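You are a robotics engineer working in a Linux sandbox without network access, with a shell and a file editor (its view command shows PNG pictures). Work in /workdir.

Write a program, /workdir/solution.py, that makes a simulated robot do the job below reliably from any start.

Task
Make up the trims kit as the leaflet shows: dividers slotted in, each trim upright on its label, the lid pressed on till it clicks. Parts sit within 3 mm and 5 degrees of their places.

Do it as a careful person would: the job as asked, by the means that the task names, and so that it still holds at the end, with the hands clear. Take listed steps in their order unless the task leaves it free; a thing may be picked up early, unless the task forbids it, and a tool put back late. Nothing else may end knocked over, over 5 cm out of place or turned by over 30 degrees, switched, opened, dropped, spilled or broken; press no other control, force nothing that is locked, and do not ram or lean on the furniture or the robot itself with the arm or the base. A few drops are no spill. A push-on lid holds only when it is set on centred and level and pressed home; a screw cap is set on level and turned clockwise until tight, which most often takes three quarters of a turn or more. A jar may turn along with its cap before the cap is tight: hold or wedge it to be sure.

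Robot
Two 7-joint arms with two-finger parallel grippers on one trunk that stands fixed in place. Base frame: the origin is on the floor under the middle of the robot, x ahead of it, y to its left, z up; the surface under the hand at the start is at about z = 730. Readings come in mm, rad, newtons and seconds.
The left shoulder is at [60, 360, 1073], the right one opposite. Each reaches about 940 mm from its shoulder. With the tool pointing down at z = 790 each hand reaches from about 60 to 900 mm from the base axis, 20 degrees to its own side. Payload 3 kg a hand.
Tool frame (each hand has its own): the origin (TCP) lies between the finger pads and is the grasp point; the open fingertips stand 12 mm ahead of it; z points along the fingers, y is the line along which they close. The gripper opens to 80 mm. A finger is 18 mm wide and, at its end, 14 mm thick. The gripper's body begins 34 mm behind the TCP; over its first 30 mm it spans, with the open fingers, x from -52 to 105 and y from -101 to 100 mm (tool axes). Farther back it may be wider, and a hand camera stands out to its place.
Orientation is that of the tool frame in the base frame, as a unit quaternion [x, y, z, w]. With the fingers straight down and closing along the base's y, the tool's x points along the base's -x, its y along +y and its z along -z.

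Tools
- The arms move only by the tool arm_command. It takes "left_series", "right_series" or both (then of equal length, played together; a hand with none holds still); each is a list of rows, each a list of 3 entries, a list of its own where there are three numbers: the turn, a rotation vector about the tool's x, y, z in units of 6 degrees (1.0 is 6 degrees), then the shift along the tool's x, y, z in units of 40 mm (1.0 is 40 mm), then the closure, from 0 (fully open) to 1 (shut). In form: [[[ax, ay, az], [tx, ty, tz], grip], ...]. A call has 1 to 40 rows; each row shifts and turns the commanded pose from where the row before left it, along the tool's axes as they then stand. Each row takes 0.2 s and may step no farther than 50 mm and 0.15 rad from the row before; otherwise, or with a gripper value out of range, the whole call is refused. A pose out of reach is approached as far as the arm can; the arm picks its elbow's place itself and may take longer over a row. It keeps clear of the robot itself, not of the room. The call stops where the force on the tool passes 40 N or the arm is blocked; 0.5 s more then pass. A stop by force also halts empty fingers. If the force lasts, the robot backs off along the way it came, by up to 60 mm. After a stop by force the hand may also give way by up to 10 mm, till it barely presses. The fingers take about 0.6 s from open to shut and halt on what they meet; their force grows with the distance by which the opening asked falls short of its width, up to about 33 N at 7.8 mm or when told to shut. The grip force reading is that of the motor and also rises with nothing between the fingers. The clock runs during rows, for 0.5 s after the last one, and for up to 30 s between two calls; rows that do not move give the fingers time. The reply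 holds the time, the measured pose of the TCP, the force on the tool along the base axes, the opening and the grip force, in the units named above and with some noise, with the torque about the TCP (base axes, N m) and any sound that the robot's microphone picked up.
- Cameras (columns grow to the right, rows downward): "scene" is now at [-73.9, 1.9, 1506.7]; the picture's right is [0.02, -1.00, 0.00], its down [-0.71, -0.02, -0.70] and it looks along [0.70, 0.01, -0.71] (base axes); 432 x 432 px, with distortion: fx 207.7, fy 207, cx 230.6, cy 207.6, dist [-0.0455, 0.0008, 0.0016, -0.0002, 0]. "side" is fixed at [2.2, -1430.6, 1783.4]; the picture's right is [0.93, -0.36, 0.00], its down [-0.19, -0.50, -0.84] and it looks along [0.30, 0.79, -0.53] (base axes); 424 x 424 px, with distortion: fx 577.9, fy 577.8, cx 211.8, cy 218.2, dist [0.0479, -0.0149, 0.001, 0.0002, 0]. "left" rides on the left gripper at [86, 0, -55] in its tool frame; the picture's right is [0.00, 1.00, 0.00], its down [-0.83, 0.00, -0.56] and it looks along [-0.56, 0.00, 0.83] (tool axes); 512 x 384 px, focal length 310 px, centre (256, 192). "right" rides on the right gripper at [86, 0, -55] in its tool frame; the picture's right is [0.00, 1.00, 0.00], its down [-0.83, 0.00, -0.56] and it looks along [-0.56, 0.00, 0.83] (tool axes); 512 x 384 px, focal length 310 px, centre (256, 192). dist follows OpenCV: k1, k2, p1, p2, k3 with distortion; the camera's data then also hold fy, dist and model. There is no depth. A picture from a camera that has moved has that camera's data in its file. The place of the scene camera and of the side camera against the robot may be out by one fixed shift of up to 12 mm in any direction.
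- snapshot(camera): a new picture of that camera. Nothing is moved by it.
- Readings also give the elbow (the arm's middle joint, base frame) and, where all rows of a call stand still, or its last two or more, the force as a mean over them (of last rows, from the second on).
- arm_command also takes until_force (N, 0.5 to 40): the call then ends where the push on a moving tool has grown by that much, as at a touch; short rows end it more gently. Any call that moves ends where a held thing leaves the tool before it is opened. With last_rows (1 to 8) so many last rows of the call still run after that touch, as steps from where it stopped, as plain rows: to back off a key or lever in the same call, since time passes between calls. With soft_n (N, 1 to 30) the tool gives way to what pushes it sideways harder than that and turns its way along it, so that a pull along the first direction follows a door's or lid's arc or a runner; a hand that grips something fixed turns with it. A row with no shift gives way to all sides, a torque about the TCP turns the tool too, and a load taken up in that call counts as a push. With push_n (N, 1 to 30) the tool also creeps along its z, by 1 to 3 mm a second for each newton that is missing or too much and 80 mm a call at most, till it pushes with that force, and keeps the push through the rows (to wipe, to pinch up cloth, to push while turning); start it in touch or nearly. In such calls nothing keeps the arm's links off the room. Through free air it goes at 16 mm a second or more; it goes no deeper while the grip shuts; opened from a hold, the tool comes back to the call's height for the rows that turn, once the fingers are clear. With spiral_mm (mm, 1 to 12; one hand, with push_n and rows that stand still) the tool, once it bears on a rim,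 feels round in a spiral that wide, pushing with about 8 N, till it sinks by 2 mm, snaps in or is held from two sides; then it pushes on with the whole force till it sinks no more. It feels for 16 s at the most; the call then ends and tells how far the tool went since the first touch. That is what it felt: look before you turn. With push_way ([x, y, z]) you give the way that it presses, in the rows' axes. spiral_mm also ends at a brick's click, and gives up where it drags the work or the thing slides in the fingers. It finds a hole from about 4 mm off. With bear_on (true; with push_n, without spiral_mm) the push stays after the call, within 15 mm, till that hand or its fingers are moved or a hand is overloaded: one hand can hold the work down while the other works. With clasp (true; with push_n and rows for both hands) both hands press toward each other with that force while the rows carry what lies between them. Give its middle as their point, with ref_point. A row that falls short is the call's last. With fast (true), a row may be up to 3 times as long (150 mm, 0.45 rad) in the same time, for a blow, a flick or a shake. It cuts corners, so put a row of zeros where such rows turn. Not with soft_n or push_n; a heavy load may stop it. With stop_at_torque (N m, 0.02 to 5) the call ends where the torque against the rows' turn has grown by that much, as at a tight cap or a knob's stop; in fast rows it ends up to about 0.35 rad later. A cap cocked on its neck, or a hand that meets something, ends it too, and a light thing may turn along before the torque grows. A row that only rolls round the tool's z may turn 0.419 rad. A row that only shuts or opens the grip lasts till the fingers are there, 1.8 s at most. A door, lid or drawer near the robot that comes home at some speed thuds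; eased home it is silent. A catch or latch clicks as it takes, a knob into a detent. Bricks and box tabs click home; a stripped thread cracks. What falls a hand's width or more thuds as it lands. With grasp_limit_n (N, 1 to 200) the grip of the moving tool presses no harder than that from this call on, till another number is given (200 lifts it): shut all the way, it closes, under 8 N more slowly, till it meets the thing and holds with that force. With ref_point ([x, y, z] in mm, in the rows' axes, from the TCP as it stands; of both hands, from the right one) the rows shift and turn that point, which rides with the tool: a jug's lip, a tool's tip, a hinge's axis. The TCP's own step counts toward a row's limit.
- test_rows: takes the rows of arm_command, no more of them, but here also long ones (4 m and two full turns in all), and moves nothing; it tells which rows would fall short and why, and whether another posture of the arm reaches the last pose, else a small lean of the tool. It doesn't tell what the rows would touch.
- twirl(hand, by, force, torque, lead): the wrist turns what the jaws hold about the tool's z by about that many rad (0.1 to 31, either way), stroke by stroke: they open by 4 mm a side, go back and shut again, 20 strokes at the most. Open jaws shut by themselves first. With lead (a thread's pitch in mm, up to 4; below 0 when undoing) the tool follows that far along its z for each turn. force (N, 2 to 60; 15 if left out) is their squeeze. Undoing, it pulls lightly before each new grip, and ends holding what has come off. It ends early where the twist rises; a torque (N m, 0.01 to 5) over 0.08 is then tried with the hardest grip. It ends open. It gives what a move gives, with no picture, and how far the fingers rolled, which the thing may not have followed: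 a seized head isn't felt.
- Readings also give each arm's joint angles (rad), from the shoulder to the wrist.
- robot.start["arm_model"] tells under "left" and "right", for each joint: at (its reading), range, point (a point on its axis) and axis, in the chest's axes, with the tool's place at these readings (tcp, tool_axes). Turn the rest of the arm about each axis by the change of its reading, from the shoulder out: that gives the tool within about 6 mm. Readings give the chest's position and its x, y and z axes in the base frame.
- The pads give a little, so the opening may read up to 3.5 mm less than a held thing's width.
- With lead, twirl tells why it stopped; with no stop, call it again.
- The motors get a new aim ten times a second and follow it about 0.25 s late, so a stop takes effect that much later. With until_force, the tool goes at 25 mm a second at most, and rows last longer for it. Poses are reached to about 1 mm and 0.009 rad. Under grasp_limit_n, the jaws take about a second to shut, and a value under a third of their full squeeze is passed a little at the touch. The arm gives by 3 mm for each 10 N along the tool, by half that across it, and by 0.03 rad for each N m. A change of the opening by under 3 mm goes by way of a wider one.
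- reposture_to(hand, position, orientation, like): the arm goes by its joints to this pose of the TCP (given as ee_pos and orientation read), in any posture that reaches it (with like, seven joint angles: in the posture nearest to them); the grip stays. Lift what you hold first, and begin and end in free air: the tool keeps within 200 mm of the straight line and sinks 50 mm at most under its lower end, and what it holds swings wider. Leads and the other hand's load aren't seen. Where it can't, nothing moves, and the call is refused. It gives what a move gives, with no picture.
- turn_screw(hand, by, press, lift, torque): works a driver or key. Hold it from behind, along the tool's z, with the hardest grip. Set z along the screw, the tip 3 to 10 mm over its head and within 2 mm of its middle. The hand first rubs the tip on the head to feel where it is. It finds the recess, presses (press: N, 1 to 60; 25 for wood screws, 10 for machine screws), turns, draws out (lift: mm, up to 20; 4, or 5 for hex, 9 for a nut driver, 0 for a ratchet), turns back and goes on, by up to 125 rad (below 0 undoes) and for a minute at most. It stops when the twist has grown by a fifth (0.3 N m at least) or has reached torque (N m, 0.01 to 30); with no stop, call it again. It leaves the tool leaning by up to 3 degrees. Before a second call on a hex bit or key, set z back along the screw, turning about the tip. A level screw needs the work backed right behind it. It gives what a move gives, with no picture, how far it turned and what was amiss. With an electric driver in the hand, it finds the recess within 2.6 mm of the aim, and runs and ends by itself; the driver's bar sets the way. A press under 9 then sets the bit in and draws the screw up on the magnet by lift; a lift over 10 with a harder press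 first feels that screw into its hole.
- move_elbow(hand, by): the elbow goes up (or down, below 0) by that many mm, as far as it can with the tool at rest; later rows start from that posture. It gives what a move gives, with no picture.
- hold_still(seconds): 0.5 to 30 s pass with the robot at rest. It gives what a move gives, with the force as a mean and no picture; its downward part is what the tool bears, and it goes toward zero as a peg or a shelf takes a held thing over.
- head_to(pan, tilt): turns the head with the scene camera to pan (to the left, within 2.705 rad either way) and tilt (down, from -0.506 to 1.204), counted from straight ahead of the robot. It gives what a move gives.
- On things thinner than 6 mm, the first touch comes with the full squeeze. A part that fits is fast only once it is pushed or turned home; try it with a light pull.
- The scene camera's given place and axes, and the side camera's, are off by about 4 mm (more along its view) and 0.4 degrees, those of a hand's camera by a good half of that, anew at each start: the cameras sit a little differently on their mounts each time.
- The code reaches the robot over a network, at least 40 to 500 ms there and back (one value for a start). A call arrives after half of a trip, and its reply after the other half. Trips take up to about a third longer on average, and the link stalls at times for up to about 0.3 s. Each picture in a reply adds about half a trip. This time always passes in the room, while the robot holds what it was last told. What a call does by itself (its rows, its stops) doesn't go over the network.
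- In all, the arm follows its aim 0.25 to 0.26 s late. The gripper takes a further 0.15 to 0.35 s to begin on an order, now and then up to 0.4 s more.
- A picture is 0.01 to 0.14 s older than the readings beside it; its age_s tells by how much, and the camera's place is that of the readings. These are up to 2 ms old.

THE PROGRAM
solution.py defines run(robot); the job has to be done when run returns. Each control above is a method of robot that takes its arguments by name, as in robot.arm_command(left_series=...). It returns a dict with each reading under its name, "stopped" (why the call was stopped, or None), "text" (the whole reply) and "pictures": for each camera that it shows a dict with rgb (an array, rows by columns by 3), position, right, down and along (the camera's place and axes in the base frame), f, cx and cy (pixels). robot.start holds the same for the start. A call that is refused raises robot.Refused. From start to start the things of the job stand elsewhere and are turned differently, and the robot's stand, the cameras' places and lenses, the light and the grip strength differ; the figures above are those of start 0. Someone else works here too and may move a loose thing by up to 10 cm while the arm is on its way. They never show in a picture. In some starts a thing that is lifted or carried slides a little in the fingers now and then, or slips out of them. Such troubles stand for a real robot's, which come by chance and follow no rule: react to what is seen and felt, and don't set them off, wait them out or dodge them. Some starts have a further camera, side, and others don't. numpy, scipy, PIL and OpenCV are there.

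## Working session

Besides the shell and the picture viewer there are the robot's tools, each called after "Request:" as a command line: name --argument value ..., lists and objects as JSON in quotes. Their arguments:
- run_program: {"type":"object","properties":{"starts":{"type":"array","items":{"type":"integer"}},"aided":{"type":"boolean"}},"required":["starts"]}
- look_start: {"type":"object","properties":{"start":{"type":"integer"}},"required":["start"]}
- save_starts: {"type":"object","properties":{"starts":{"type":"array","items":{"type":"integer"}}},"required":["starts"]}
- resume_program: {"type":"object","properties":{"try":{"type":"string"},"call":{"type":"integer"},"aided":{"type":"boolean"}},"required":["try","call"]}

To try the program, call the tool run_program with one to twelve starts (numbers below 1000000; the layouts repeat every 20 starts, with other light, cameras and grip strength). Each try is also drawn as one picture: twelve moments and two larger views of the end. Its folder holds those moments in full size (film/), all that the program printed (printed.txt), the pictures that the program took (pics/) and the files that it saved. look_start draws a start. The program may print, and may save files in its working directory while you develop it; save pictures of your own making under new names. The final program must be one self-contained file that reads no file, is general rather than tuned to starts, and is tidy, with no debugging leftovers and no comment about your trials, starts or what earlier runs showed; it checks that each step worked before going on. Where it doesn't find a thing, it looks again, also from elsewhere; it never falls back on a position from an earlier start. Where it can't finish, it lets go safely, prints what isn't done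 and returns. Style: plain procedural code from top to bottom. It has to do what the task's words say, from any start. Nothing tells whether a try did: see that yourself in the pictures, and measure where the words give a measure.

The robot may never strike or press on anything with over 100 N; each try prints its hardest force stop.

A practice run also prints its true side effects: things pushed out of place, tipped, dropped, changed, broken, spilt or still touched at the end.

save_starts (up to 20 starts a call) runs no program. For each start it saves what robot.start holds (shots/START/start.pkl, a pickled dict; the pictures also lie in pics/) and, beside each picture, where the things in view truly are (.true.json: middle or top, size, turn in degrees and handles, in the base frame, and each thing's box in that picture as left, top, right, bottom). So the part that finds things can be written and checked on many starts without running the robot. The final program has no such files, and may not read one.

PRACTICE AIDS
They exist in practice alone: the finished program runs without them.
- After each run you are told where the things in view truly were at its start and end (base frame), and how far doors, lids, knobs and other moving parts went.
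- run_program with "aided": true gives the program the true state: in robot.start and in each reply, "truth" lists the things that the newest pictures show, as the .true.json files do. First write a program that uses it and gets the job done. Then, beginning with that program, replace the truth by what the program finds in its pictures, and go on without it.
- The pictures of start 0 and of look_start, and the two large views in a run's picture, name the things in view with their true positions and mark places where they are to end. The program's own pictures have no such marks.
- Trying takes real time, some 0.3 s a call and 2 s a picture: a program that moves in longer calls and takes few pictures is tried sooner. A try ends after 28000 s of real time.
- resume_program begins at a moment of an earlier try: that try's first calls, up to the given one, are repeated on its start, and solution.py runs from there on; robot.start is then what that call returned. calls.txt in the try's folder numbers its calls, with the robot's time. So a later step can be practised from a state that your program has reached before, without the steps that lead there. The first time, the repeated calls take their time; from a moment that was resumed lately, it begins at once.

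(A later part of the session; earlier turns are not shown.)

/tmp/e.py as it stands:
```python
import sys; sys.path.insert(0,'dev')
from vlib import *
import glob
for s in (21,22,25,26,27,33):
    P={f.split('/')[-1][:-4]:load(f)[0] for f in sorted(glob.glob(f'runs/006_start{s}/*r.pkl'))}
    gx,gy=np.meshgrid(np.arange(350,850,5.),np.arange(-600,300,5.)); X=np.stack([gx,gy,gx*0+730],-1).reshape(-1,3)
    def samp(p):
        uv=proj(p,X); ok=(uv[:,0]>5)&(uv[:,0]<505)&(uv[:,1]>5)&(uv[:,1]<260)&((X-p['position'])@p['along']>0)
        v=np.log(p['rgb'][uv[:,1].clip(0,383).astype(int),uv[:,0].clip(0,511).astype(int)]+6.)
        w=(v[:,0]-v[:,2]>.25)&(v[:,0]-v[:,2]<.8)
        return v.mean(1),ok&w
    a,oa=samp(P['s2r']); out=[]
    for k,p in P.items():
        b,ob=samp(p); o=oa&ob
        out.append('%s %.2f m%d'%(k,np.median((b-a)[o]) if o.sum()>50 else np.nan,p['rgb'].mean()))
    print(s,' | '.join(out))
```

```bash
cd /workdir; cat src/6_job.py
```

```text
# ---------------------------------------------------------------- the case

def case_in_reach(job, offset, spare):
    """Whether, with the case shifted so, some hand reaches every cell, and the hand by the rack every slot."""
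    def reaches(hand, x, y, spare):
        p = in_case(job, x, y, DIVIDER_TOP) + offset
        return within_reach(hand, p, attitude(easy_yaw(hand, p)), spare)

    return (all(reaches(nearest_hand(job.lid), x, y, spare) for x in SLOTS for y in (-15, 15))
            and all(any(reaches(hand, x, y, spare) for hand in HANDS) for x in CELL_X for y in (-CELL_Y, CELL_Y)))


def rim_grasps(job, case):
    places = [(x, y, 0) for x in (-91, -30, 30, 91) for y in (-67.5, 67.5)] + [(x, y, 90) for x in (-123.5, 123.5) for y in (-33, 33)]
    return [option(in_case(job, x, y, RIM + TIP - 5.5), case.R @ turned(Z, yaw + half_turn) @ DOWN, 18.0, np.hypot(x, y) / 8)
            for x, y, yaw in places for half_turn in (0, 180)]


def slide_case(job, clear_of=None):
    """Slide the case by its rim, the shortest free way, to where all of it is in reach and it is well clear of that thing."""
    case = job.case
    plan = hover_over(job, case, rim_grasps)

    def far_enough(offset):
        return (case_in_reach(job, offset, 18) and within_reach(plan.hand, plan.p + offset, plan.R)
                and (not clear_of or distance_to(case, clear_of.p - offset) > distance_to(case, clear_of.p) + 35))

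    offset = plan and free_shift(case.p + block(-125, 125, -69, 69, -22, -10, 10) @ case.R.T, standing_about(job, case), 8, far_enough)
    if offset is None:
        raise Mishap("there is no free way to slide the case")
    if glide(job, plan.hand, plan.p, plan.R, 5.0, until_force=4):
        set_gap(job, plan.hand, 0)
        if gap_of(job, plan.hand) > 1.5:
            shift(job, plan.hand, offset, 5.0, until_force=9)
            case.p = case.p + (tool(job, plan.hand)[0] - plan.p) * (1, 1, 0)
    set_gap(job, plan.hand, plan.gap)
    shift(job, plan.hand, HOVER * Z)
    if not recognise(job, case, [look(job, plan.hand)]):
        find_again(job, plan.hand, case)
    if not case_in_reach(job, np.zeros(3), 4):
        raise Mishap("the case did not come along")


def pick_up(job, thing, grasps):
    """Take the thing. Where no grasp seems free, see afresh what stands about it, and slide the case if that is in the way."""
    if job.busy and elbow_swing(job, job.busy) > 1.4:
        park(job, job.busy)
    if not case_in_reach(job, np.zeros(3), 4):
        slide_case(job)
    plan = hover_over(job, thing, grasps)
    if not plan:
        survey(job)
        take_stock(job)
        find_again(job, nearest_hand(thing), thing)
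        plan = hover_over(job, thing, grasps)
    if not plan and distance_to(job.case, thing.p) < 130:
        with suppress(Mishap):
            slide_case(job, thing)
        plan = hover_over(job, thing, grasps)
    if not plan:
        thing.lost = True
        raise Mishap(f"no hand can get at the {thing.name}")
    grasp(job, thing, plan)


# ---------------------------------------------------------------- the dividers

MEETING = np.array([540.0, 0.0, 900.0])


def hands_for_slots(job):
    return [hand for hand in HANDS if within_reach(hand, job.case.p, attitude(easy_yaw(hand, job.case.p)))]


def divider_grasps(job, divider):
    """From above; a short one a little off its middle, so that the fingers miss the long one that it crosses."""
    turns = [divider.R @ turned(Z, half_turn) @ DOWN for half_turn in (0, 180)]
    along = 13.5 if divider.slot[1] else 0
    return [option(divider.p + 15 * Z + along * R[:, 0], R, gap, 18 - gap, hands_for_slots(job)) for R in turns for gap in (17.0, 11.0)]


def other_hand(hand):
    return HANDS[1 - HANDS.index(hand)]


def spans_across(divider, middle, R, roll, cost, givers):
    """Grasps of a dropped divider by its two long edges; one near an end leaves room for the other hand to take it."""
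    p = middle - (TIP + 3.5 - 20 * abs(np.sin(roll))) * R[:, 2]
    along, options = np.linalg.norm(middle - divider.p), []
    for gap in 40 * np.cos(roll) + np.array([14, 8]):
        options.append(option(p, R, gap, cost + 200 + 0.3 * along - gap, endwise=True, sink=9.0))
        if 50 < along < 75 and abs(roll) < 0.2:
            options.append(option(p, R, gap, cost + 120 - gap, givers, endwise=True, sink=9.0, to_hand_over=True))
    return options


def pinches_on(divider, middle, R, roll, cost, takers):
    """Grasps of a dropped divider by a long edge; one on the top edge, not too near an end, leads straight to the slot."""
    along, side, options = np.linalg.norm(middle - divider.p), -np.sign(R[:, 2] @ divider.R[:, 2]), []
    for out, gap in product((15, 22), (17.0, 11.0)):
        p = middle + side * 15 * divider.R[:, 2] - (out - 15) * R[:, 2]
        gap += (32.5 - out) * np.tan(abs(roll)) // 2 * 2
        options.append(option(p, R, gap, cost + 200 + 0.3 * along + 2 * out - gap))
        if side > 0 and along < 0.62 * divider.half[0]:
            options.append(option(p, R, gap, cost + 0.5 * along + 2 * out - gap, takers, direct=True))
    return options


def dropped_grasps(job, divider):
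    """Grasps from all sides of a divider that lies anyhow."""
    takers, options = hands_for_slots(job), []
    places = np.r_[13.5, 26, np.arange(divider.half[0] - 13, 35, -13)]
    for quarter, half_turn, roll in product(range(4), (0, 180), range(-30, 31, 10)):
        R = divider.R @ turned(X, 90 * quarter) @ turned(Z, half_turn) @ DOWN @ turned(X, roll)
        grasps, hands = (spans_across, [other_hand(hand) for hand in takers]) if quarter % 2 else (pinches_on, takers)
        for x in np.r_[places, -places] if R[2, 2] < -0.6 else ():
            options += grasps(divider, divider.p + x * divider.R[:, 0], R, np.radians(roll), abs(roll) + 0.3 * tilt_of(-R), hands)
    return options


def ways_to_lay_flat(job, divider, spots):
    """Tool poses that lay the held divider on a spot, or stand it there so aslant that it falls flat."""
    load = job.load
    points, options = hand_points(gap_of(job, load.hand), load), []
    for yaw in range(0, 360, 30):
        R = turned(Z, yaw) @ DOWN @ turned(X, 0 if load.plan.endwise else 26)
        span = np.outer(np.linspace(-1, 1, 9), R @ load.R[:, 0] * divider.half[0])
        for spot, cost in spots:
            room = min(distance_to(other, spot + span).min() for other in standing_about(job))
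            if room > 40 and (spot + span)[:, 0].min() > 335:
                p = np.r_[(spot - R @ load.p)[:2], TABLE + 3 - (points @ R[2]).min()]
                options.append(option(p, R, load.width + 20, cost - min(room, 80), spot=spot))
    return options


def hand_over(job, divider):
    """Hold the spanned divider aslant in front of the robot, for the other hand to take it by its top edge."""
    giver, taker = job.load.hand, other_hand(job.load.hand)
    turns = [turned(X, -45 * SIDE[taker]) @ turned(Z, half_turn) @ job.load.R.T for half_turn in (0, 180)]
    R = min(turns, key=lambda R: R[2, 2])
    travel(job, giver, MEETING - R @ job.load.p, R)
    p, R = tool(job, giver)
    divider.p, divider.R = p + R @ job.load.p, R @ job.load.R
    beyond = (divider.p - p) @ divider.R[:, 0]
    plan = option(divider.p + divider.R @ (np.sign(beyond) * max(80 - abs(beyond), 14), 0, 15), divider.R @ DOWN, 20.0, hand=taker)
    if abs(twist(taker, plan.p, plan.R)) > np.pi / 2:
        plan.R = plan.R @ turned(Z, 180)
    try:
        glide(job, taker, plan.p - 2 * HOVER * plan.R[:, 2], plan.R, 40.0)
        taken = close_on(job, divider, plan)
    except Mishap:
        glide(job, taker, PARKED[taker], DOWN, 40.0)
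        raise
    spot, _ = (free_spots(job, [taker]) or [(job.load.plan.p, 0)])[0]
    taken.plan = option(spot + 25 * Z, attitude(easy_yaw(taker, spot)), plan.gap, hand=taker)
    let_go(job, 60)
    job.load = taken
    park(job, giver)
    job.busy = taker


def drag_clear(job, divider):
    """Drag a divider that lies flat, with the fingertips on its face, to where a hand can span it; False if there is no way."""
    others, (length, thickness, height) = in_parts(job), divider.half
    level = attitude(np.arctan2(divider.R[1, 0], divider.R[0, 0]))
    spans = [np.r_[(divider.p + x * level[:, 0])[:2], TABLE + TIP] + hand_points(60) @ level.T for x in (-55, 55)]
    presses = [option(divider.p + x * divider.R[:, 0] + (TIP + 8) * Z, turned(Z, yaw) @ level, 0.0, abs(x) / 3, sink=10.0)
               for x in length * np.linspace(-0.7, 0.7, 7) for yaw in range(0, 360, 10)]
    plan = abs(divider.R[2, 1]) > 0.9 and best_plan(job, presses, HANDS, others)
    if not plan:
        return False

    def roomy(offset):
        return (offset.any() and within_reach(plan.hand, plan.p + offset, plan.R) and (divider.p + offset)[0] > 330 + length
                and any(all(distance_to(other, span + offset).min() > 8 for other in others) for span in spans))

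    face = divider.p + block(-length, length, 0, 0, -height, height, 10) @ divider.R.T + thickness * Z
    in_the_way = [other for other in others if other.name != "board" or face[:, 2].max() < BOARD]
    offset = free_shift(np.r_[face, plan.p - 6 * Z + BODY @ plan.R.T], in_the_way, 1, roomy)
    if offset is None:
        return False
    travel(job, plan.hand, plan.p + HOVER * Z, plan.R)
    set_gap(job, plan.hand, 0)
    glide(job, plan.hand, plan.p - 12 * Z, plan.R, 4.0, until_force=3)
    p, R = tool(job, plan.hand)
    play(job, {plan.hand: [(p, R)] * 3 + line(plan.hand, (p, R), (p + offset, R), 7.0)}, push_n=5)
    divider.p = divider.p + tool(job, plan.hand)[0] - p
    shift(job, plan.hand, HOVER * Z)
    return True


def retrieve(job, divider):
    """One move with a dropped divider; True once a hand holds it by its top edge, or it has fallen into its slot."""
    find_dropped(job, divider)
    seat, slot = seat_of(job, divider)
    if np.linalg.norm(divider.p - seat) < 8 and abs(divider.R[:, 1] @ slot[:, 1]) > 0.995 and divider.R[2, 2] > 0:
        return True
    plan = best_plan(job, dropped_grasps(job, divider), HANDS, in_parts(job))
    if not plan:
        from_case = distance_to(job.case, divider.p)
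        if from_case > 8 and drag_clear(job, divider):
            return False
        if 8 < from_case < 130:
            slide_case(job, divider)
            return False
        raise Mishap(f"no hand can get at the {divider.name}")
    travel(job, plan.hand, plan.p - HOVER * plan.R[:, 2], plan.R)
    grasp(job, divider, plan)
    if plan.to_hand_over:
        hand_over(job, divider)
    elif not plan.direct:
        set_down(job, ways_to_lay_flat, [other_hand(hand) for hand in hands_for_slots(job)])
    return bool(job.load)


def enter_case(job, p, R):
    """Dip the divider's nearer end into the case, slide it up to its wall and level it; then both ends are in.

    If it meets something, how far it has pushed the case tells how it sits off in the fingers."""
    load, hand = job.load, job.load.hand
    half_length, slot = load.thing.half[0], (load.thing.slot[0], 0, RIM)
    along = R @ load.R[:, 0]
    along *= np.sign(along @ (shoulder(hand) - p))
    level = p + (RIM - 8 - CASE_FLOOR) * Z
    pivot = np.r_[(level + R @ load.p + half_length * along)[:2], RIM]
    tip = rotation(np.cross(Z, along) * 11 / half_length)
    dipped, push, play_in_slot = pivot + tip @ (level - pivot), 0.4 + half_length / 60, 1.1

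    def gets_to(place, turn, force):
        return any(glide(job, hand, place, turn, 3.0, until_force=force) for _ in range(2))

    glide(job, hand, dipped - 5 * along + 20 * Z, tip @ R)
    near_end_in = gets_to(dipped - 5 * along, tip @ R, 3)
    if (near_end_in and gets_to(dipped + (push + play_in_slot) * along, tip @ R, 12)
            and gets_to(level + (push - 0.3) * along, R, 3)):
        return p + push * along
    shift(job, hand, 30 * Z, 8.0)
    before = in_case(job, *slot)
    recognise(job, job.case, [look(job, hand)])
    pushed = (in_case(job, *slot) - before) @ along
    off = 5 if not near_end_in else min(pushed - push, 8) if pushed > 0.8 else -4
    load.p = load.p + off * along @ R
    raise Mishap(f"the {load.thing.name} caught on the case")


def slot_divider(job, divider):
    """Lower the divider into its slot by feel. One that sticks part way is pressed down, since it would lift the case."""
    x, yaw = divider.slot
    if not job.load and not divider.home:
        if not divider.lost:
            pick_up(job, divider, divider_grasps)
        elif not retrieve(job, divider):
            return False
    seated = False
    if job.load:
        hand = job.load.hand
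        p, R = hover_over_case(job, lambda: poses_to_set(job, x, 0, CASE_FLOOR + 20, yaw))
        p = enter_case(job, p, R)
        glide(job, hand, p - 6 * Z, R, 5.0, until_force=9)
        if tool(job, hand)[0][2] > p[2] + 12:
            feel_for_seat(job)
        seated = abs(tool(job, hand)[0][2] - p[2]) < 1.5
    divider.home, divider.lost = True, False
    job.case.shape = case_shape([one.slot for one in job.dividers if one.home])
    if job.load:
        let_go(job, 12)
    if not seated:
        press_divider(job, divider)
    return True


def press_divider(job, divider):
    """Press a divider down near both ends and feel whether its top is then at the right height."""
    x, yaw = divider.slot
    hand = job.busy if job.busy in hands_for_slots(job) else nearest_hand(job.case)
    for _ in range(3):
        if not recognise(job, job.case, [look(job, hand)]):
            find_again(job, hand, job.case)
        heights = [fingertips_onto(job, hand, in_case(job, x + along * (yaw == 0), along * (yaw != 0), DIVIDER_TOP), 16, (yaw + 90, yaw - 90))
                   for along in (0.65 * divider.half[0], -0.65 * divider.half[0])]
        shift(job, hand, 45 * Z)
        proud = np.abs(np.array(heights) - DIVIDER_TOP).max()
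        if proud < 1.5:
            return
    if proud > 3:
        job.faults.append(f"the {divider.name} is not right down in its slot")


# ---------------------------------------------------------------- the trims

# The fingers fit a cell only at this angle to its sides, and only down to this height round the widest trims.
CELL_ANGLE = 39.5
LOWEST_TIP = CASE_FLOOR + 28.5


def cell_of(job, trim, z):
    return in_case(job, CELL_X[trim.cell[0]], CELL_Y * trim.cell[1], z)


def cell_turns(job):
    return [job.case.R @ turned(Z, yaw + half_turn) @ DOWN for yaw in (CELL_ANGLE, -CELL_ANGLE) for half_turn in (0, 180)]


def lowest_tip(trim):
    return LOWEST_TIP - (17 - trim.half[0]) * 0.7


def hands_for_cell(job, trim):
    return [hand for hand in HANDS if any(within_reach(hand, cell_of(job, trim, DIVIDER_TOP), R) for R in cell_turns(job))]


def endwise_grasps(trim):
    """Grasps by the two ends, for a trim that lies alongside something."""
    heading = np.degrees(np.arctan2(trim.R[1, 2], trim.R[0, 2]))
    turns = [turned(Z, heading + quarter) @ DOWN @ turned(Y, slant) for quarter in (90, -90) for slant in range(-45, 46, 15)]
    return [option(trim.p - back * R[:, 2], R, 2 * trim.half[2] + spare, 300 + 0.4 * tilt_of(-R) + back - spare, endwise=True)
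            for R in turns for back in (0, 4, 8, 12) for spare in (16, 9)]


def trim_grasps(job, trim):
    """Grasps by the top that can go straight into the cell, and deeper or slanted ones for a stop on the way."""
    radius, _, top = trim.half
    upright = tilt_of(trim.R) < 1
    placers = hands_for_cell(job, trim)
    lap = max(6.5, CASE_FLOOR + 2 * top - lowest_tip(trim))
    axis = trim.R[:, 2]
    frame = turned(Z, 0 if upright else np.degrees(np.arctan2(axis[1], axis[0]))) @ turned(Y, tilt_of(trim.R))
    options = []
    for spin, size, side in product(turned(Z, np.arange(0, 360, 15.0)), (0, 10, 20, 30, 38, 45, 60, 75, 90, 105, 120, 135), (1, -1)):
        R = frame @ spin @ DOWN @ turned(Y, -side * size)
        if R[2, 2] > -0.6 or abs(R[2, 1]) > (0.4 if tilt_of(trim.R) < 60 else 0.1) or (size, side) == (0, -1):
            continue
        cost = 100 + 100 * (size > 45) + 0.4 * tilt_of(-R) + 0.4 * size + 40 * abs(R[2, 1])
        for gap, cramp in ((2 * radius + 18, 0), (2 * radius + 9, 14)):
            options += [option(trim.p + (top - 11) * (size <= 90) * axis - back * R[:, 2], R, gap, cost + cramp + back ** 2 / 5)
                        for back in range(8 * (size > 90), 17 if upright and size < 40 else 9, 4)]
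            if upright and size == 0:
                options.append(option(trim.p + (top - lap + TIP) * Z, R, gap, cramp, placers, direct=True))
    return options + (endwise_grasps(trim) if abs(tilt_of(trim.R) - 90) < 15 else [])


def room_to_raise(job, places, axis):
    """For each place, whether a hand can lean in from the top end of a trim that lies there along that axis."""
    R = attitude(np.arctan2(axis[1], axis[0])) @ turned(Y, 45)
    places = places - 16 * R[:, 2]
    return (np.any([within_reach(hand, places, R, 10) for hand in HANDS], axis=0)
            & (clearance(standing_about(job), BODY, places, np.tile(R, (len(places), 1, 1))) > 10))


def ways_to_set_down(job, trim, spots):
    """Tool poses that stand the held trim on a spot, or else lay it so that the next grasp can."""
    load = job.load
    slant = 90 if load.plan.endwise else np.degrees(np.arctan2(-load.R[0, 2], -load.R[2, 2]))
    places, options = np.reshape([spot for spot, _ in spots], (-1, 3)), []
    for tilt, extra in ((0, 0), (4, 8), (8, 16), (12, 28), (16, 45), (90, 150), (100, 170), (110, 200), (180, 400)):
        pitch = slant - np.sign(slant) * tilt
        for yaw in range(0, 360, 30) if abs(pitch) < 52 and (tilt <= abs(slant) or tilt % 90 == 0) else ():
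            R = turned(Z, yaw) @ DOWN @ turned(Y, -pitch)
            axis = R @ load.R[:, 2]
            height = TABLE + abs(axis[2]) * trim.half[2] + np.hypot(*axis[:2]) * trim.half[0]
            awkward = 40 * axis[0] + 120 * ~room_to_raise(job, places, axis) if tilt >= 90 else [25 * -R[0, 2]] * len(spots)
            options += [option(np.r_[spot[:2], height] - R @ load.p, R, load.width + 20, cost + extra + more, spot=spot)
                        for (spot, cost), more in zip(spots, awkward)]
    return options


def lower_into_cell(job, trim):
    """Stand the held trim on its label; False, with the trim still held, if it sits too badly in the fingers."""
    load, hand = job.load, job.load.hand
    p, R = hover_over_case(job, lambda: [(cell_of(job, trim, DIVIDER_TOP), R) for R in cell_turns(job)])
    foot = R @ (load.p - trim.half[2] * load.R[:, 2])
    height = max(CASE_FLOOR + 0.7 - foot[2], lowest_tip(trim) + TIP)
    if tilt_of(R @ load.R) > 7 or np.linalg.norm(foot[:2]) > 4 or height + foot[2] > CASE_FLOOR + 11:
        return False
    leeway = 1.0 + 0.7 * (17 - trim.half[0])
    p = np.r_[p[:2] - foot[:2] * min(1.0, leeway / np.linalg.norm(foot[:2])), height]
    steer(job, hand, np.r_[p[:2], max(height, RIM + TIP) + 4], R, until_force=3)
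    steer(job, hand, p, R, until_force=3)
    if tool(job, hand)[0][2] + foot[2] > CASE_FLOOR + 12:
        shift(job, hand, 45 * Z, 8.0)
        raise Mishap(f"the {trim.name} met something on the way into its cell")
    trim.home = True
    let_go(job, max(gap_of(job, hand) + 3.3, 2 * trim.half[0] + 1.2 + leeway))
    return True


def off_label(job, trim, views, clearly=0.4):
    """How far the trim stands from the middle of its label, or None if it isn't seen upright in its cell."""
    middle = cell_of(job, trim, CASE_FLOOR + trim.half[2])
    if match(views, trim.in_cell, middle[None], np.eye(3)[None], 0)[2][0] < 0.3:
        return None
    fit = max((polish(views, trim.in_cell, (middle, np.eye(3)), (loose, loose, 0, 0, 0, 0)) for loose in (1.5, 6, 9)),
              key=lambda one: one.merit)
    return fit.p - middle if fit.edges > clearly and fit.tones > 0.15 else None


def hand_for_cell(job, trim):
    placers = hands_for_cell(job, trim) or [nearest_hand(job.case)]
    return job.busy if job.busy in placers else placers[0]


def look_into_cell(job, trim, wrist=None):
    """Views of the trim's cell: from where the hand is, if it is just above, or with the wrist turned by that much."""
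    hand = hand_for_cell(job, trim)
    if wrist is None and np.linalg.norm(tool(job, hand)[0] - cell_of(job, trim, RIM + 45)) < 30:
        views = [look(job, hand)]
    else:
        views = look_at(job, hand, cell_of(job, trim, DIVIDER_TOP), 170, wrist or 0)
    if recognise(job, job.case, views):
        return views
    find_again(job, hand, job.case)
    return []


def centre_on_label(job, trim):
    """Check the trim from above and, while it is off the middle of its label, slide it with a fingertip."""
    off = np.zeros(3)
    for wrist in (0, 0, 90, -90, 45, -45):
        off = off_label(job, trim, look_into_cell(job, trim, wrist if off is None else None))
        if off is not None and np.linalg.norm(off) < 1.7:
            return True
        if off is not None:
            hand = hand_for_cell(job, trim)
            fingertips_onto(job, hand, cell_of(job, trim, CASE_FLOOR + 2 * trim.half[2]) + off, 2)
            p, R = tool(job, hand)
            play(job, {hand: [(p, R)] * 3 + line(hand, (p, R), (p - off, R), 0.6) + [(p - off, R)] * 2}, push_n=2.5)
            shift(job, hand, (RIM + 45 - p[2]) * Z, 8.0)
    return False


def place_trim(job, trim):
    """One move with the trim: into its cell if it can go straight there, else to a better place."""
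    if trim.lost and off_label(job, trim, look_into_cell(job, trim, 0), 0.52) is not None:
        trim.lost, trim.home = False, True
    if not trim.home:
        if not job.load:
            pick_up(job, trim, trim_grasps)
        if not (job.load.plan.direct and lower_into_cell(job, trim)):
            set_down(job, ways_to_set_down, hands_for_cell(job, trim))
            return False
    centre_on_label(job, trim)
    return True


def check_trims(job, case):
    """Look over the filled case, and closely at any trim that seems to be off its label."""
    hand = nearest_hand(case)
    views = look_at(job, hand, case.p, 230, slant=10)
    if not recognise(job, case, views):
        find_again(job, hand, case)
        return False
    offs = [off_label(job, trim, views) for trim in job.trims]
    for trim, off in zip(job.trims, offs):
        if (off is None or np.linalg.norm(off) > 2) and not centre_on_label(job, trim):
            job.faults.append(f"the {trim.name} does not stand squarely on its label")
    return True


# ---------------------------------------------------------------- the lid

def lid_grasps(job, lid):
    """Across the handle, leaning no more than the reach calls for."""
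    options = []
    for half_turn in (0, 180):
        for pitch in range(-28, 29, 4):
            for roll in range(-18, 19, 3):
                R = lid.R @ turned(Z, half_turn) @ DOWN @ turned(Y, pitch) @ turned(X, roll)
                rise = 11.5 + 9 * abs(np.sin(np.radians(pitch))) + 28 * abs(np.sin(np.radians(roll)))
                options.append(option(lid.p + rise * lid.R[:, 2], R, 32.0, 2 * abs(pitch) + 5 * abs(roll)))
    return options


def press_lid_on(job, lid):
    """Set the lid on the rim and press it till it clicks; while it doesn't, lift it and try a little to one side."""
    if lid.home:
        return True
    if not job.load:
        pick_up(job, lid, lid_grasps)
    hand = job.load.hand
    for x, y in ((0, 0), (4, 0), (-4, 0), (0, 2.5), (0, -2.5), (8, 0), (-8, 0)):
        p, R = hover_over_case(job, lambda: poses_to_set(job, x, y, RIM - 6 + lid.half[2], 0))
        job.clicked = False
        if steer(job, hand, p + 13 * Z, R, until_force=6):
            glide(job, hand, p - 8 * Z, R, 2.0, until_force=6)
        for force in (28, 34):
            if not job.clicked:
                shift(job, hand, -16 * Z, 1.3, until_force=max(1.0, force - job.reply[hand + "_force"][2]))
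        if job.clicked:
            lid.home = True
            let_go(job, 40)
            return True
        shift(job, hand, 15 * Z, 4.0)
    put_back(job)
    raise Mishap("the lid does not click on")


# ---------------------------------------------------------------- the whole job

def new_job(robot):
    job = SimpleNamespace(robot=robot, reply=robot.start, grip=dict.fromkeys(HANDS, 0.0), load=None, busy=None, wood={},
                          mount={}, survey=[], lid_views=[], misses=[], faults=[], clicked=False)
    job.case = new_thing("case", (125, 69, 26), case_shape([]), [(0, 26)], supports=(TABLE,), seeds=2000)
    job.leaflet, job.lid = leaflet_thing(), lid_thing()
    job.dividers = [divider_thing("long divider", 121, SLOTS, (0, 0))] + [divider_thing("short divider", 65, (), (x, 90)) for x in SLOTS]
    job.trims = [trim_thing(name, make, colour, (column, row)) for name, make, colour, column, row in KIT]
    small = sorted(job.trims + [trim_thing(*spare, None) for spare in SPARES], key=lambda trim: -np.hypot(*TONES[trim.colour][2:]))
    job.boards = [board_thing(), board_thing()]
    job.things = [job.case, job.leaflet, job.lid, *job.dividers, *job.boards, *small]
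    return job


def persist(job, step, thing):
    """Repeat a step until it says that it is done; False after too many mishaps, with the hand empty."""
    mishaps = 0
    for _ in range(16):
        try:
            if step(job, thing):
                return True
        except (Mishap, job.robot.Refused) as mishap:
            print(f"{mishap}; trying again")
            mishaps += 1
            if mishaps == 6:
                break
    if job.load:
        put_back(job)
    return False


def withdraw(job):
    """Let go of any load and take the hand well clear of the kit."""
    for _ in range(3):
        try:
            if job.load:
                put_back(job)
            if job.busy:
                park(job, job.busy)
        except (Mishap, job.robot.Refused) as mishap:
            print(f"While taking the hand clear: {mishap}")


def run(robot):
    job = new_job(robot)
    try:
        check_cameras(job)
        take_stock(job)
        if all(persist(job, slot_divider, divider) and not job.faults for divider in job.dividers):
            left_over = [trim for trim in job.trims if not persist(job, place_trim, trim)]
            if all([persist(job, place_trim, trim) for trim in left_over]):
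                persist(job, check_trims, job.case)
                persist(job, press_lid_on, job.lid)
    except (Mishap, robot.Refused) as mishap:
        print(f"Stopping: {mishap}")
    withdraw(job)
    job.faults += [f"the {thing.name} is not in place" for thing in job.dividers + job.trims + [job.lid] if not thing.home]
    print("Not done: " + "; ".join(job.faults) if job.faults else "The kit is made up and the lid has clicked on.")
```

```bash
cd /workdir; python3 dev/e.py 045_start141 25 26 27; cat dev/e.py; cat src/5_handling.py
```

```text
"""Offline helpers on the real program's code."""
import sys, pickle, glob, importlib.util, numpy as np, cv2
from types import SimpleNamespace
src = ''.join(open(f).read() for f in sorted(glob.glob('/workdir/src/[1-9]_*.py')))
exec(src, globals())
np.set_printoptions(suppress=True, precision=1, linewidth=200)
def load(run, n, hide_load=True):
    d = pickle.load(open(f'/workdir/runs/{run}/v{n:03d}.pkl', 'rb'))
    job = new_job(SimpleNamespace(start={}))
    job.mount, job.wood = d['mount'], d['wood']
    if not job.wood or n <= 18:
        last = pickle.load(open(sorted(glob.glob(f'/workdir/runs/{run}/v*.pkl'))[-1], 'rb'))
        job.mount, job.wood = last['mount'], last['wood']
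    for t, (name, p, R, home) in zip(job.things, d['things']): t.p, t.R, t.home = p, R, home
    job.case.shape = case_shape([one.slot for one in job.dividers if one.home])
    if d['load']:
        h, name, p, R = d['load'][:4]
        cands = [t for t in job.things if t.name == name and not t.home]
        job.load = SimpleNamespace(hand=h, thing=cands[0], p=p, R=R)
    rgb = cv2.imdecode(d['jpg'], 1)
    v = aim_view(job, SimpleNamespace(hand=d['hand'], rgb=rgb, focal=d['focal'], centre=(np.array(rgb.shape[1::-1]) - 1) / 2, tool=d['tool'], gap=d['gap'], n=n, truth=d['truth']))
    return job, prepare(job, v, None if hide_load or not job.load else job.load.thing)
def thing(job, name): return next(t for t in job.things if t.name == name)
def truth(v, name):
    key = {'case': 'trims case', 'lid': 'trims case lid'}.get(name, name)
    return [t for t in v.truth if key == t['name'] or (name != 'case' and key in t['name'])]
def draw(v, items, scale=2, crop=None):
    im = cv2.resize(v.rgb, None, fx=scale, fy=scale, interpolation=cv2.INTER_CUBIC)
    for shape, p, R, col in items:
        if shape.turned:
            e = R.T @ (v.eye - p); R = R @ rotation(Z * np.arctan2(e[1], e[0]))
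        e = R.T @ (v.eye - p); n = shape.count
        face = np.maximum(*(((e - shape.points[:n]) * f[:n]).sum(1) for f in shape.faces)) > 0
        for u in pixels(v, p + shape.points[:n][face] @ R.T):
            cv2.circle(im, tuple(int(x) for x in np.clip((u + 0.5) * scale - 0.5, -999, 9999).round()), 1, col, -1)
    if crop is not None: x0, y0, x1, y1 = (int(c * scale) for c in crop); im = im[max(y0,0):y1, max(x0,0):x1]
    return im
def sheet(ims, cols=2, out='/workdir/v/m1.png'):
    h = max(i.shape[0] for i in ims); w = max(i.shape[1] for i in ims)
    rows = (len(ims) + cols - 1) // cols
    S = np.zeros((rows * h, cols * w, 3), np.uint8)
    for k, i in enumerate(ims): S[k // cols * h:k // cols * h + i.shape[0], k % cols * w:k % cols * w + i.shape[1]] = i
    cv2.imwrite(out, S[..., ::-1])
if __name__ == '__main__':
    run = sys.argv[1]; ns = [int(a) for a in sys.argv[2:]]
    ims = []
    for n in ns:
        d = pickle.load(open(f'/workdir/runs/{run}/v{n:03d}.pkl', 'rb')); im = cv2.imdecode(d['jpg'], 1).copy()
        if len(ns) <= 2: im = cv2.resize(im, None, fx=1.5, fy=1.5, interpolation=cv2.INTER_CUBIC)
        cv2.putText(im, str(n), (4, 16), 0, 0.6, (255, 255, 0), 2); ims.append(im)
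    sheet(ims, 2 if len(ims) <= 4 else 3)


# ---------------------------------------------------------------- picking up and putting down

HOVER = 55.0
# A grasp may span a thing's height, feel on for what it lies on, and lead straight to the case or to the other hand.
USUAL = dict(endwise=False, sink=0.0, direct=False, to_hand_over=False)


def nearest_hand(thing):
    return "left" if thing.p is not None and thing.p[1] > 0 else "right"


def best_plan(job, options, hands, obstacles):
    """The cheapest option that a hand can reach, from a hover behind it, without touching anything; a place that has failed costs more."""
    if not options:
        return None
    places, turns, gaps, sinks, cost = (np.array([getattr(option, key) for option in options]) for key in ("p", "R", "gap", "sink", "cost"))
    sunk = places + sinks[:, None] / 2 * turns[..., 2]
    cost = cost + sum(120 * (np.linalg.norm((places - miss)[:, :2], axis=1) < 11) for miss in job.misses)
    reach = np.array([[hand in option.hands for option in options] & within_reach(hand, places, turns)
                      & within_reach(hand, places - HOVER * turns[..., 2], turns) for hand in hands])
    room = np.zeros(len(options))
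    for gap in np.unique(gaps):
        some = np.flatnonzero((gaps == gap) & reach.any(axis=0))
        room[some] = np.minimum(clearance(obstacles, np.concatenate(finger_blocks(gap, pitch=8.0)), places[some], turns[some]),
                                clearance(obstacles, BODY, sunk[some], turns[some]))
    cost = np.array([cost - 2 * room.clip(0, 14) + 0.06 * degrees_between(turns, tool(job, hand)[1]) + 12 * (hand != job.busy)
                     + 4 * np.abs(twist(hand, places, turns)) + 15 * ~within_reach(hand, places, turns, 20) for hand in hands])
    cost[~(reach & (room > 2))] = np.inf
    for _ in range(12):
        h, i = np.unravel_index(cost.argmin(), cost.shape)
        if np.isinf(cost[h, i]):
            break
        if arm_can(job, hands[h], [(places[i] - HOVER * turns[i][:, 2], turns[i]), (places[i], turns[i])]):
            options[i].hand = hands[h]
            return options[i]
        cost[h, (degrees_between(turns, turns[i]) < 12) & (np.linalg.norm(places - places[i], axis=1) < 70)] = np.inf
    return None


def option(p, R, gap, cost=0.0, hands=HANDS, **more):
    return SimpleNamespace(p=p, R=R, gap=gap, cost=cost, hands=hands, **{**USUAL, **more})


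def hover_over(job, thing, grasps):
    """Choose a grasp and hover behind it until a fresh look finds the thing where that grasp expects it; None if there is no grasp."""
    last = None
    for _ in range(7):
        if thing.lost or thing.p is None:
            find_again(job, nearest_hand(thing), thing)
            last = None
        plan = best_plan(job, grasps(job, thing), HANDS, standing_about(job, thing))
        if not plan:
            return None
        if last and last.hand == plan.hand and np.linalg.norm(plan.p - last.p) < 14 and degrees_between(plan.R, last.R) < 20:
            return plan
        travel(job, plan.hand, plan.p - HOVER * plan.R[:, 2], plan.R)
        set_gap(job, plan.hand, plan.gap)
        thing.lost = not recognise(job, thing, [look(job, plan.hand, thing)])
        last = plan
    raise Mishap(f"the {thing.name} could not be pinned down")


def close_on(job, thing, plan):
    """From the hover, close the fingers on the thing; the result tells how it sits in the hand."""
    hand, back = plan.hand, -HOVER * plan.R[:, 2]
    width = 2 * thing.half[2] if plan.endwise else thing.width
    set_gap(job, hand, plan.gap)
    glide(job, hand, plan.p + 0.65 * back, plan.R)
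    if not steer(job, hand, plan.p, plan.R, until_force=4) and np.linalg.norm(tool(job, hand)[0] - plan.p) > 2.5:
        job.misses.append(plan.p)
        shift(job, hand, back)
        raise Mishap(f"the fingers met something on the way to the {thing.name}")
    if plan.sink:
        shift(job, hand, plan.sink * plan.R[:, 2], 1.5, until_force=3)
    set_gap(job, hand, 0)
    if not max(0.5 * width, width - 4.5) < gap_of(job, hand) < width + 2:
        job.misses.append(plan.p)
        set_gap(job, hand, plan.gap)
        shift(job, hand, back)
        raise Mishap(f"the fingers did not close on the {thing.name}")
    p, R = tool(job, hand)
    held = R.T @ thing.R
    if not plan.endwise:
        held = turned(Y, np.degrees(np.arctan2(-held[0, 2], -held[2, 2]))) @ DOWN @ turned(Z, 180 * (held[1, 1] < 0))
    return SimpleNamespace(hand=hand, thing=thing, p=R.T @ (thing.p - p) * (1, 0, 1), R=held, width=width, plan=plan)


def grasp(job, thing, plan):
    job.load = close_on(job, thing, plan)
    shift(job, plan.hand, 12 * Z, 4.0)


def feel_load(job, view):
    """Measure from the picture how a trim really sits between the fingers."""
    load = job.load
    if not load.thing.shape.turned:
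        return
    p, R = view.tool
    views = [prepare(job, view, load.thing)]
    fits = [polish(views, load.thing.shape, (p + R @ load.p, R @ load.R), (1.5 * loose, 0.3, 1.5 * loose, 0, 2.5 * loose, 0), R,
                   (3, 3, 2, 2, 2, 2) + (1,) * 7) for loose in (0.4, 1.5, 3.5)]
    fit = max(fits, key=lambda one: one.merit + 0.08 * (one is fits[0]))
    seen_p, seen_R = R.T @ (fit.p - p), R.T @ fit.R
    if fit.edges > 0.3 and (np.linalg.norm(seen_p - load.p) > 2.5 or degrees_between(seen_R, load.R) > 3):
        load.p, load.R = seen_p, seen_R
    if load.thing.groove and load.plan.direct and groove_at_top(views, load.thing, fit.p, fit.R) < -0.15:
        load.R = load.R @ turned(X, 180)


def let_go(job, gap):
    """Ease off any push, open the fingers, note where the thing is left and draw back along the tool."""
    load, job.load = job.load, None
    p, R = tool(job, load.hand)
    load.thing.p, load.thing.R = p + R @ load.p, R @ load.R
    push = job.reply[load.hand + "_force"][2]
    if push > 8:
        shift(job, load.hand, 0.25 * push * Z, 3.0, until_force=40)
    set_gap(job, load.hand, gap)
    start = tool(job, load.hand)
    clear, hover = ((start[0] - far * R[:, 2], R) for far in (21, HOVER))
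    play(job, {load.hand: line(load.hand, start, clear, 6.0) + line(load.hand, clear, hover, 20.0)})


def put_back(job):
    """Set the load down where it was taken from."""
    plan = job.load.plan
    travel(job, plan.hand, plan.p + 45 * Z, plan.R)
    glide(job, plan.hand, plan.p - 3 * Z, plan.R, 5.0, until_force=6)
    let_go(job, plan.gap)


def free_spots(job, hands):
    """Bare places on the table within easy reach of one of these hands, each with what speaks against it."""
    spots = np.array([(x, y, TABLE + 10) for x in range(370, 700, 30) for y in range(-390, 421, 30)])
    room = np.min([distance_to(other, spots) for other in standing_about(job)], axis=0)
    easy = np.any([np.linalg.norm((spots - shoulder(hand))[:, :2], axis=1) < 680 for hand in hands], axis=0)
    cost = 0.1 * np.linalg.norm(spots - job.case.p, axis=1) + 0.03 * np.linalg.norm(spots - tool(job, job.load.hand)[0], axis=1) - room.clip(0, 90)
    cost += sum(40 * (np.linalg.norm(spots - stop, axis=1) < 50) for stop in job.load.thing.stops)
    ranked = [(spots[i], cost[i]) for i in np.argsort(cost) if easy[i] and room[i] > 35]
    return [(spot, cost) for spot, cost in ranked[:70] if min(wood_share(job.survey, spot, radius) for radius in (15, 45)) > 0.75]


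def set_down(job, ways, takers):
    """Put the load on a free spot in one of those ways, so that one of the takers can take it up afresh."""
    hand, thing = job.load.hand, job.load.thing
    shift(job, hand, 40 * Z)
    feel_load(job, photograph(job, hand))
    spots = [one for one in free_spots(job, takers) if within_reach(hand, one[0], attitude(easy_yaw(hand, one[0])), 30)]
    for _ in range(4):
        plan = best_plan(job, ways(job, thing, spots[:12]), [hand], standing_about(job))
        if not plan:
            break
        travel(job, hand, plan.p + 25 * Z - 45 * plan.R[:, 2], plan.R)
        view = photograph(job, hand)
        feel_load(job, view)
        if wood_share([prepare(job, view)], plan.spot, 28 if thing.shape.turned else 65) > 0.7:
            glide(job, hand, plan.p + 12 * Z, plan.R)
            glide(job, hand, plan.p - 5 * Z, plan.R, 2.5, until_force=2.5)
            thing.stops.append(plan.spot)
            return let_go(job, plan.gap)
        spots = [one for one in spots if np.linalg.norm(one[0] - plan.spot) > 70]
    put_back(job)
    raise Mishap(f"there is no room to set the {thing.name} down")


def hover_over_case(job, tool_poses):
    """Carry the load over the case until a fresh look finds the case unmoved; then the tool pose to aim for."""
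    load = job.load
    for _ in range(5):
        poses = [pose for pose in tool_poses() if within_reach(load.hand, *pose)]
        if not poses:
            put_back(job)
            raise Mishap("the case has got out of reach")
        p, R = min(poses, key=lambda pose: abs(twist(load.hand, *pose) - 0.5 * twist(load.hand, *tool(job, load.hand))))
        lowest = (hand_points(gap_of(job, load.hand), load) @ R[2]).min()
        travel(job, load.hand, np.r_[p[:2], RIM + 12 - lowest], R)
        view = photograph(job, load.hand)
        feel_load(job, view)
        if not recognise(job, job.case, [prepare(job, view)]):
            find_again(job, load.hand, job.case)
            continue
        aim = min(tool_poses(), key=lambda pose: degrees_between(pose[1], R))
        if np.linalg.norm((aim[0] - p)[:2]) < 10 and degrees_between(aim[1], R) < 5:
            return aim
    raise Mishap("the case could not be pinned down")


def poses_to_set(job, x, y, z, yaw):
    """The two tool poses that put the load level at that place of the case, either way round."""
    turns = [job.case.R @ turned(Z, yaw + half_turn) @ job.load.R.T for half_turn in (0, 180)]
    return [(in_case(job, x, y, z) - R @ job.load.p, R) for R in turns]


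def feel_for_seat(job):
    """Bear down lightly with the load and circle until it drops in."""
    hand = job.load.hand
    p, R = tool(job, hand)
    play(job, {hand: [(p, R)] * 2}, push_n=9, spiral_mm=8, push_way=(R.T @ -Z).tolist())


def fingertips_onto(job, hand, top, force, yaws=(0, 90, 180, 270)):
    """Bring the shut fingers straight down on a point until they push with that force; the height where they stop."""
    turns = [job.case.R @ turned(Z, yaw) @ DOWN for yaw in yaws]
    R = min(turns, key=lambda R: degrees_between(R, tool(job, hand)[1]) + 360 * ~within_reach(hand, top + TIP * Z, R))
    travel(job, hand, np.r_[top[:2], RIM + HOVER], R)
    set_gap(job, hand, 0)
    steer(job, hand, np.r_[top[:2], max(top[2], DIVIDER_TOP) + TIP + 9], R, until_force=5)
    glide(job, hand, top + (TIP - 8) * Z, R, 3.0, until_force=force)
    return tool(job, hand)[0][2] - TIP
```

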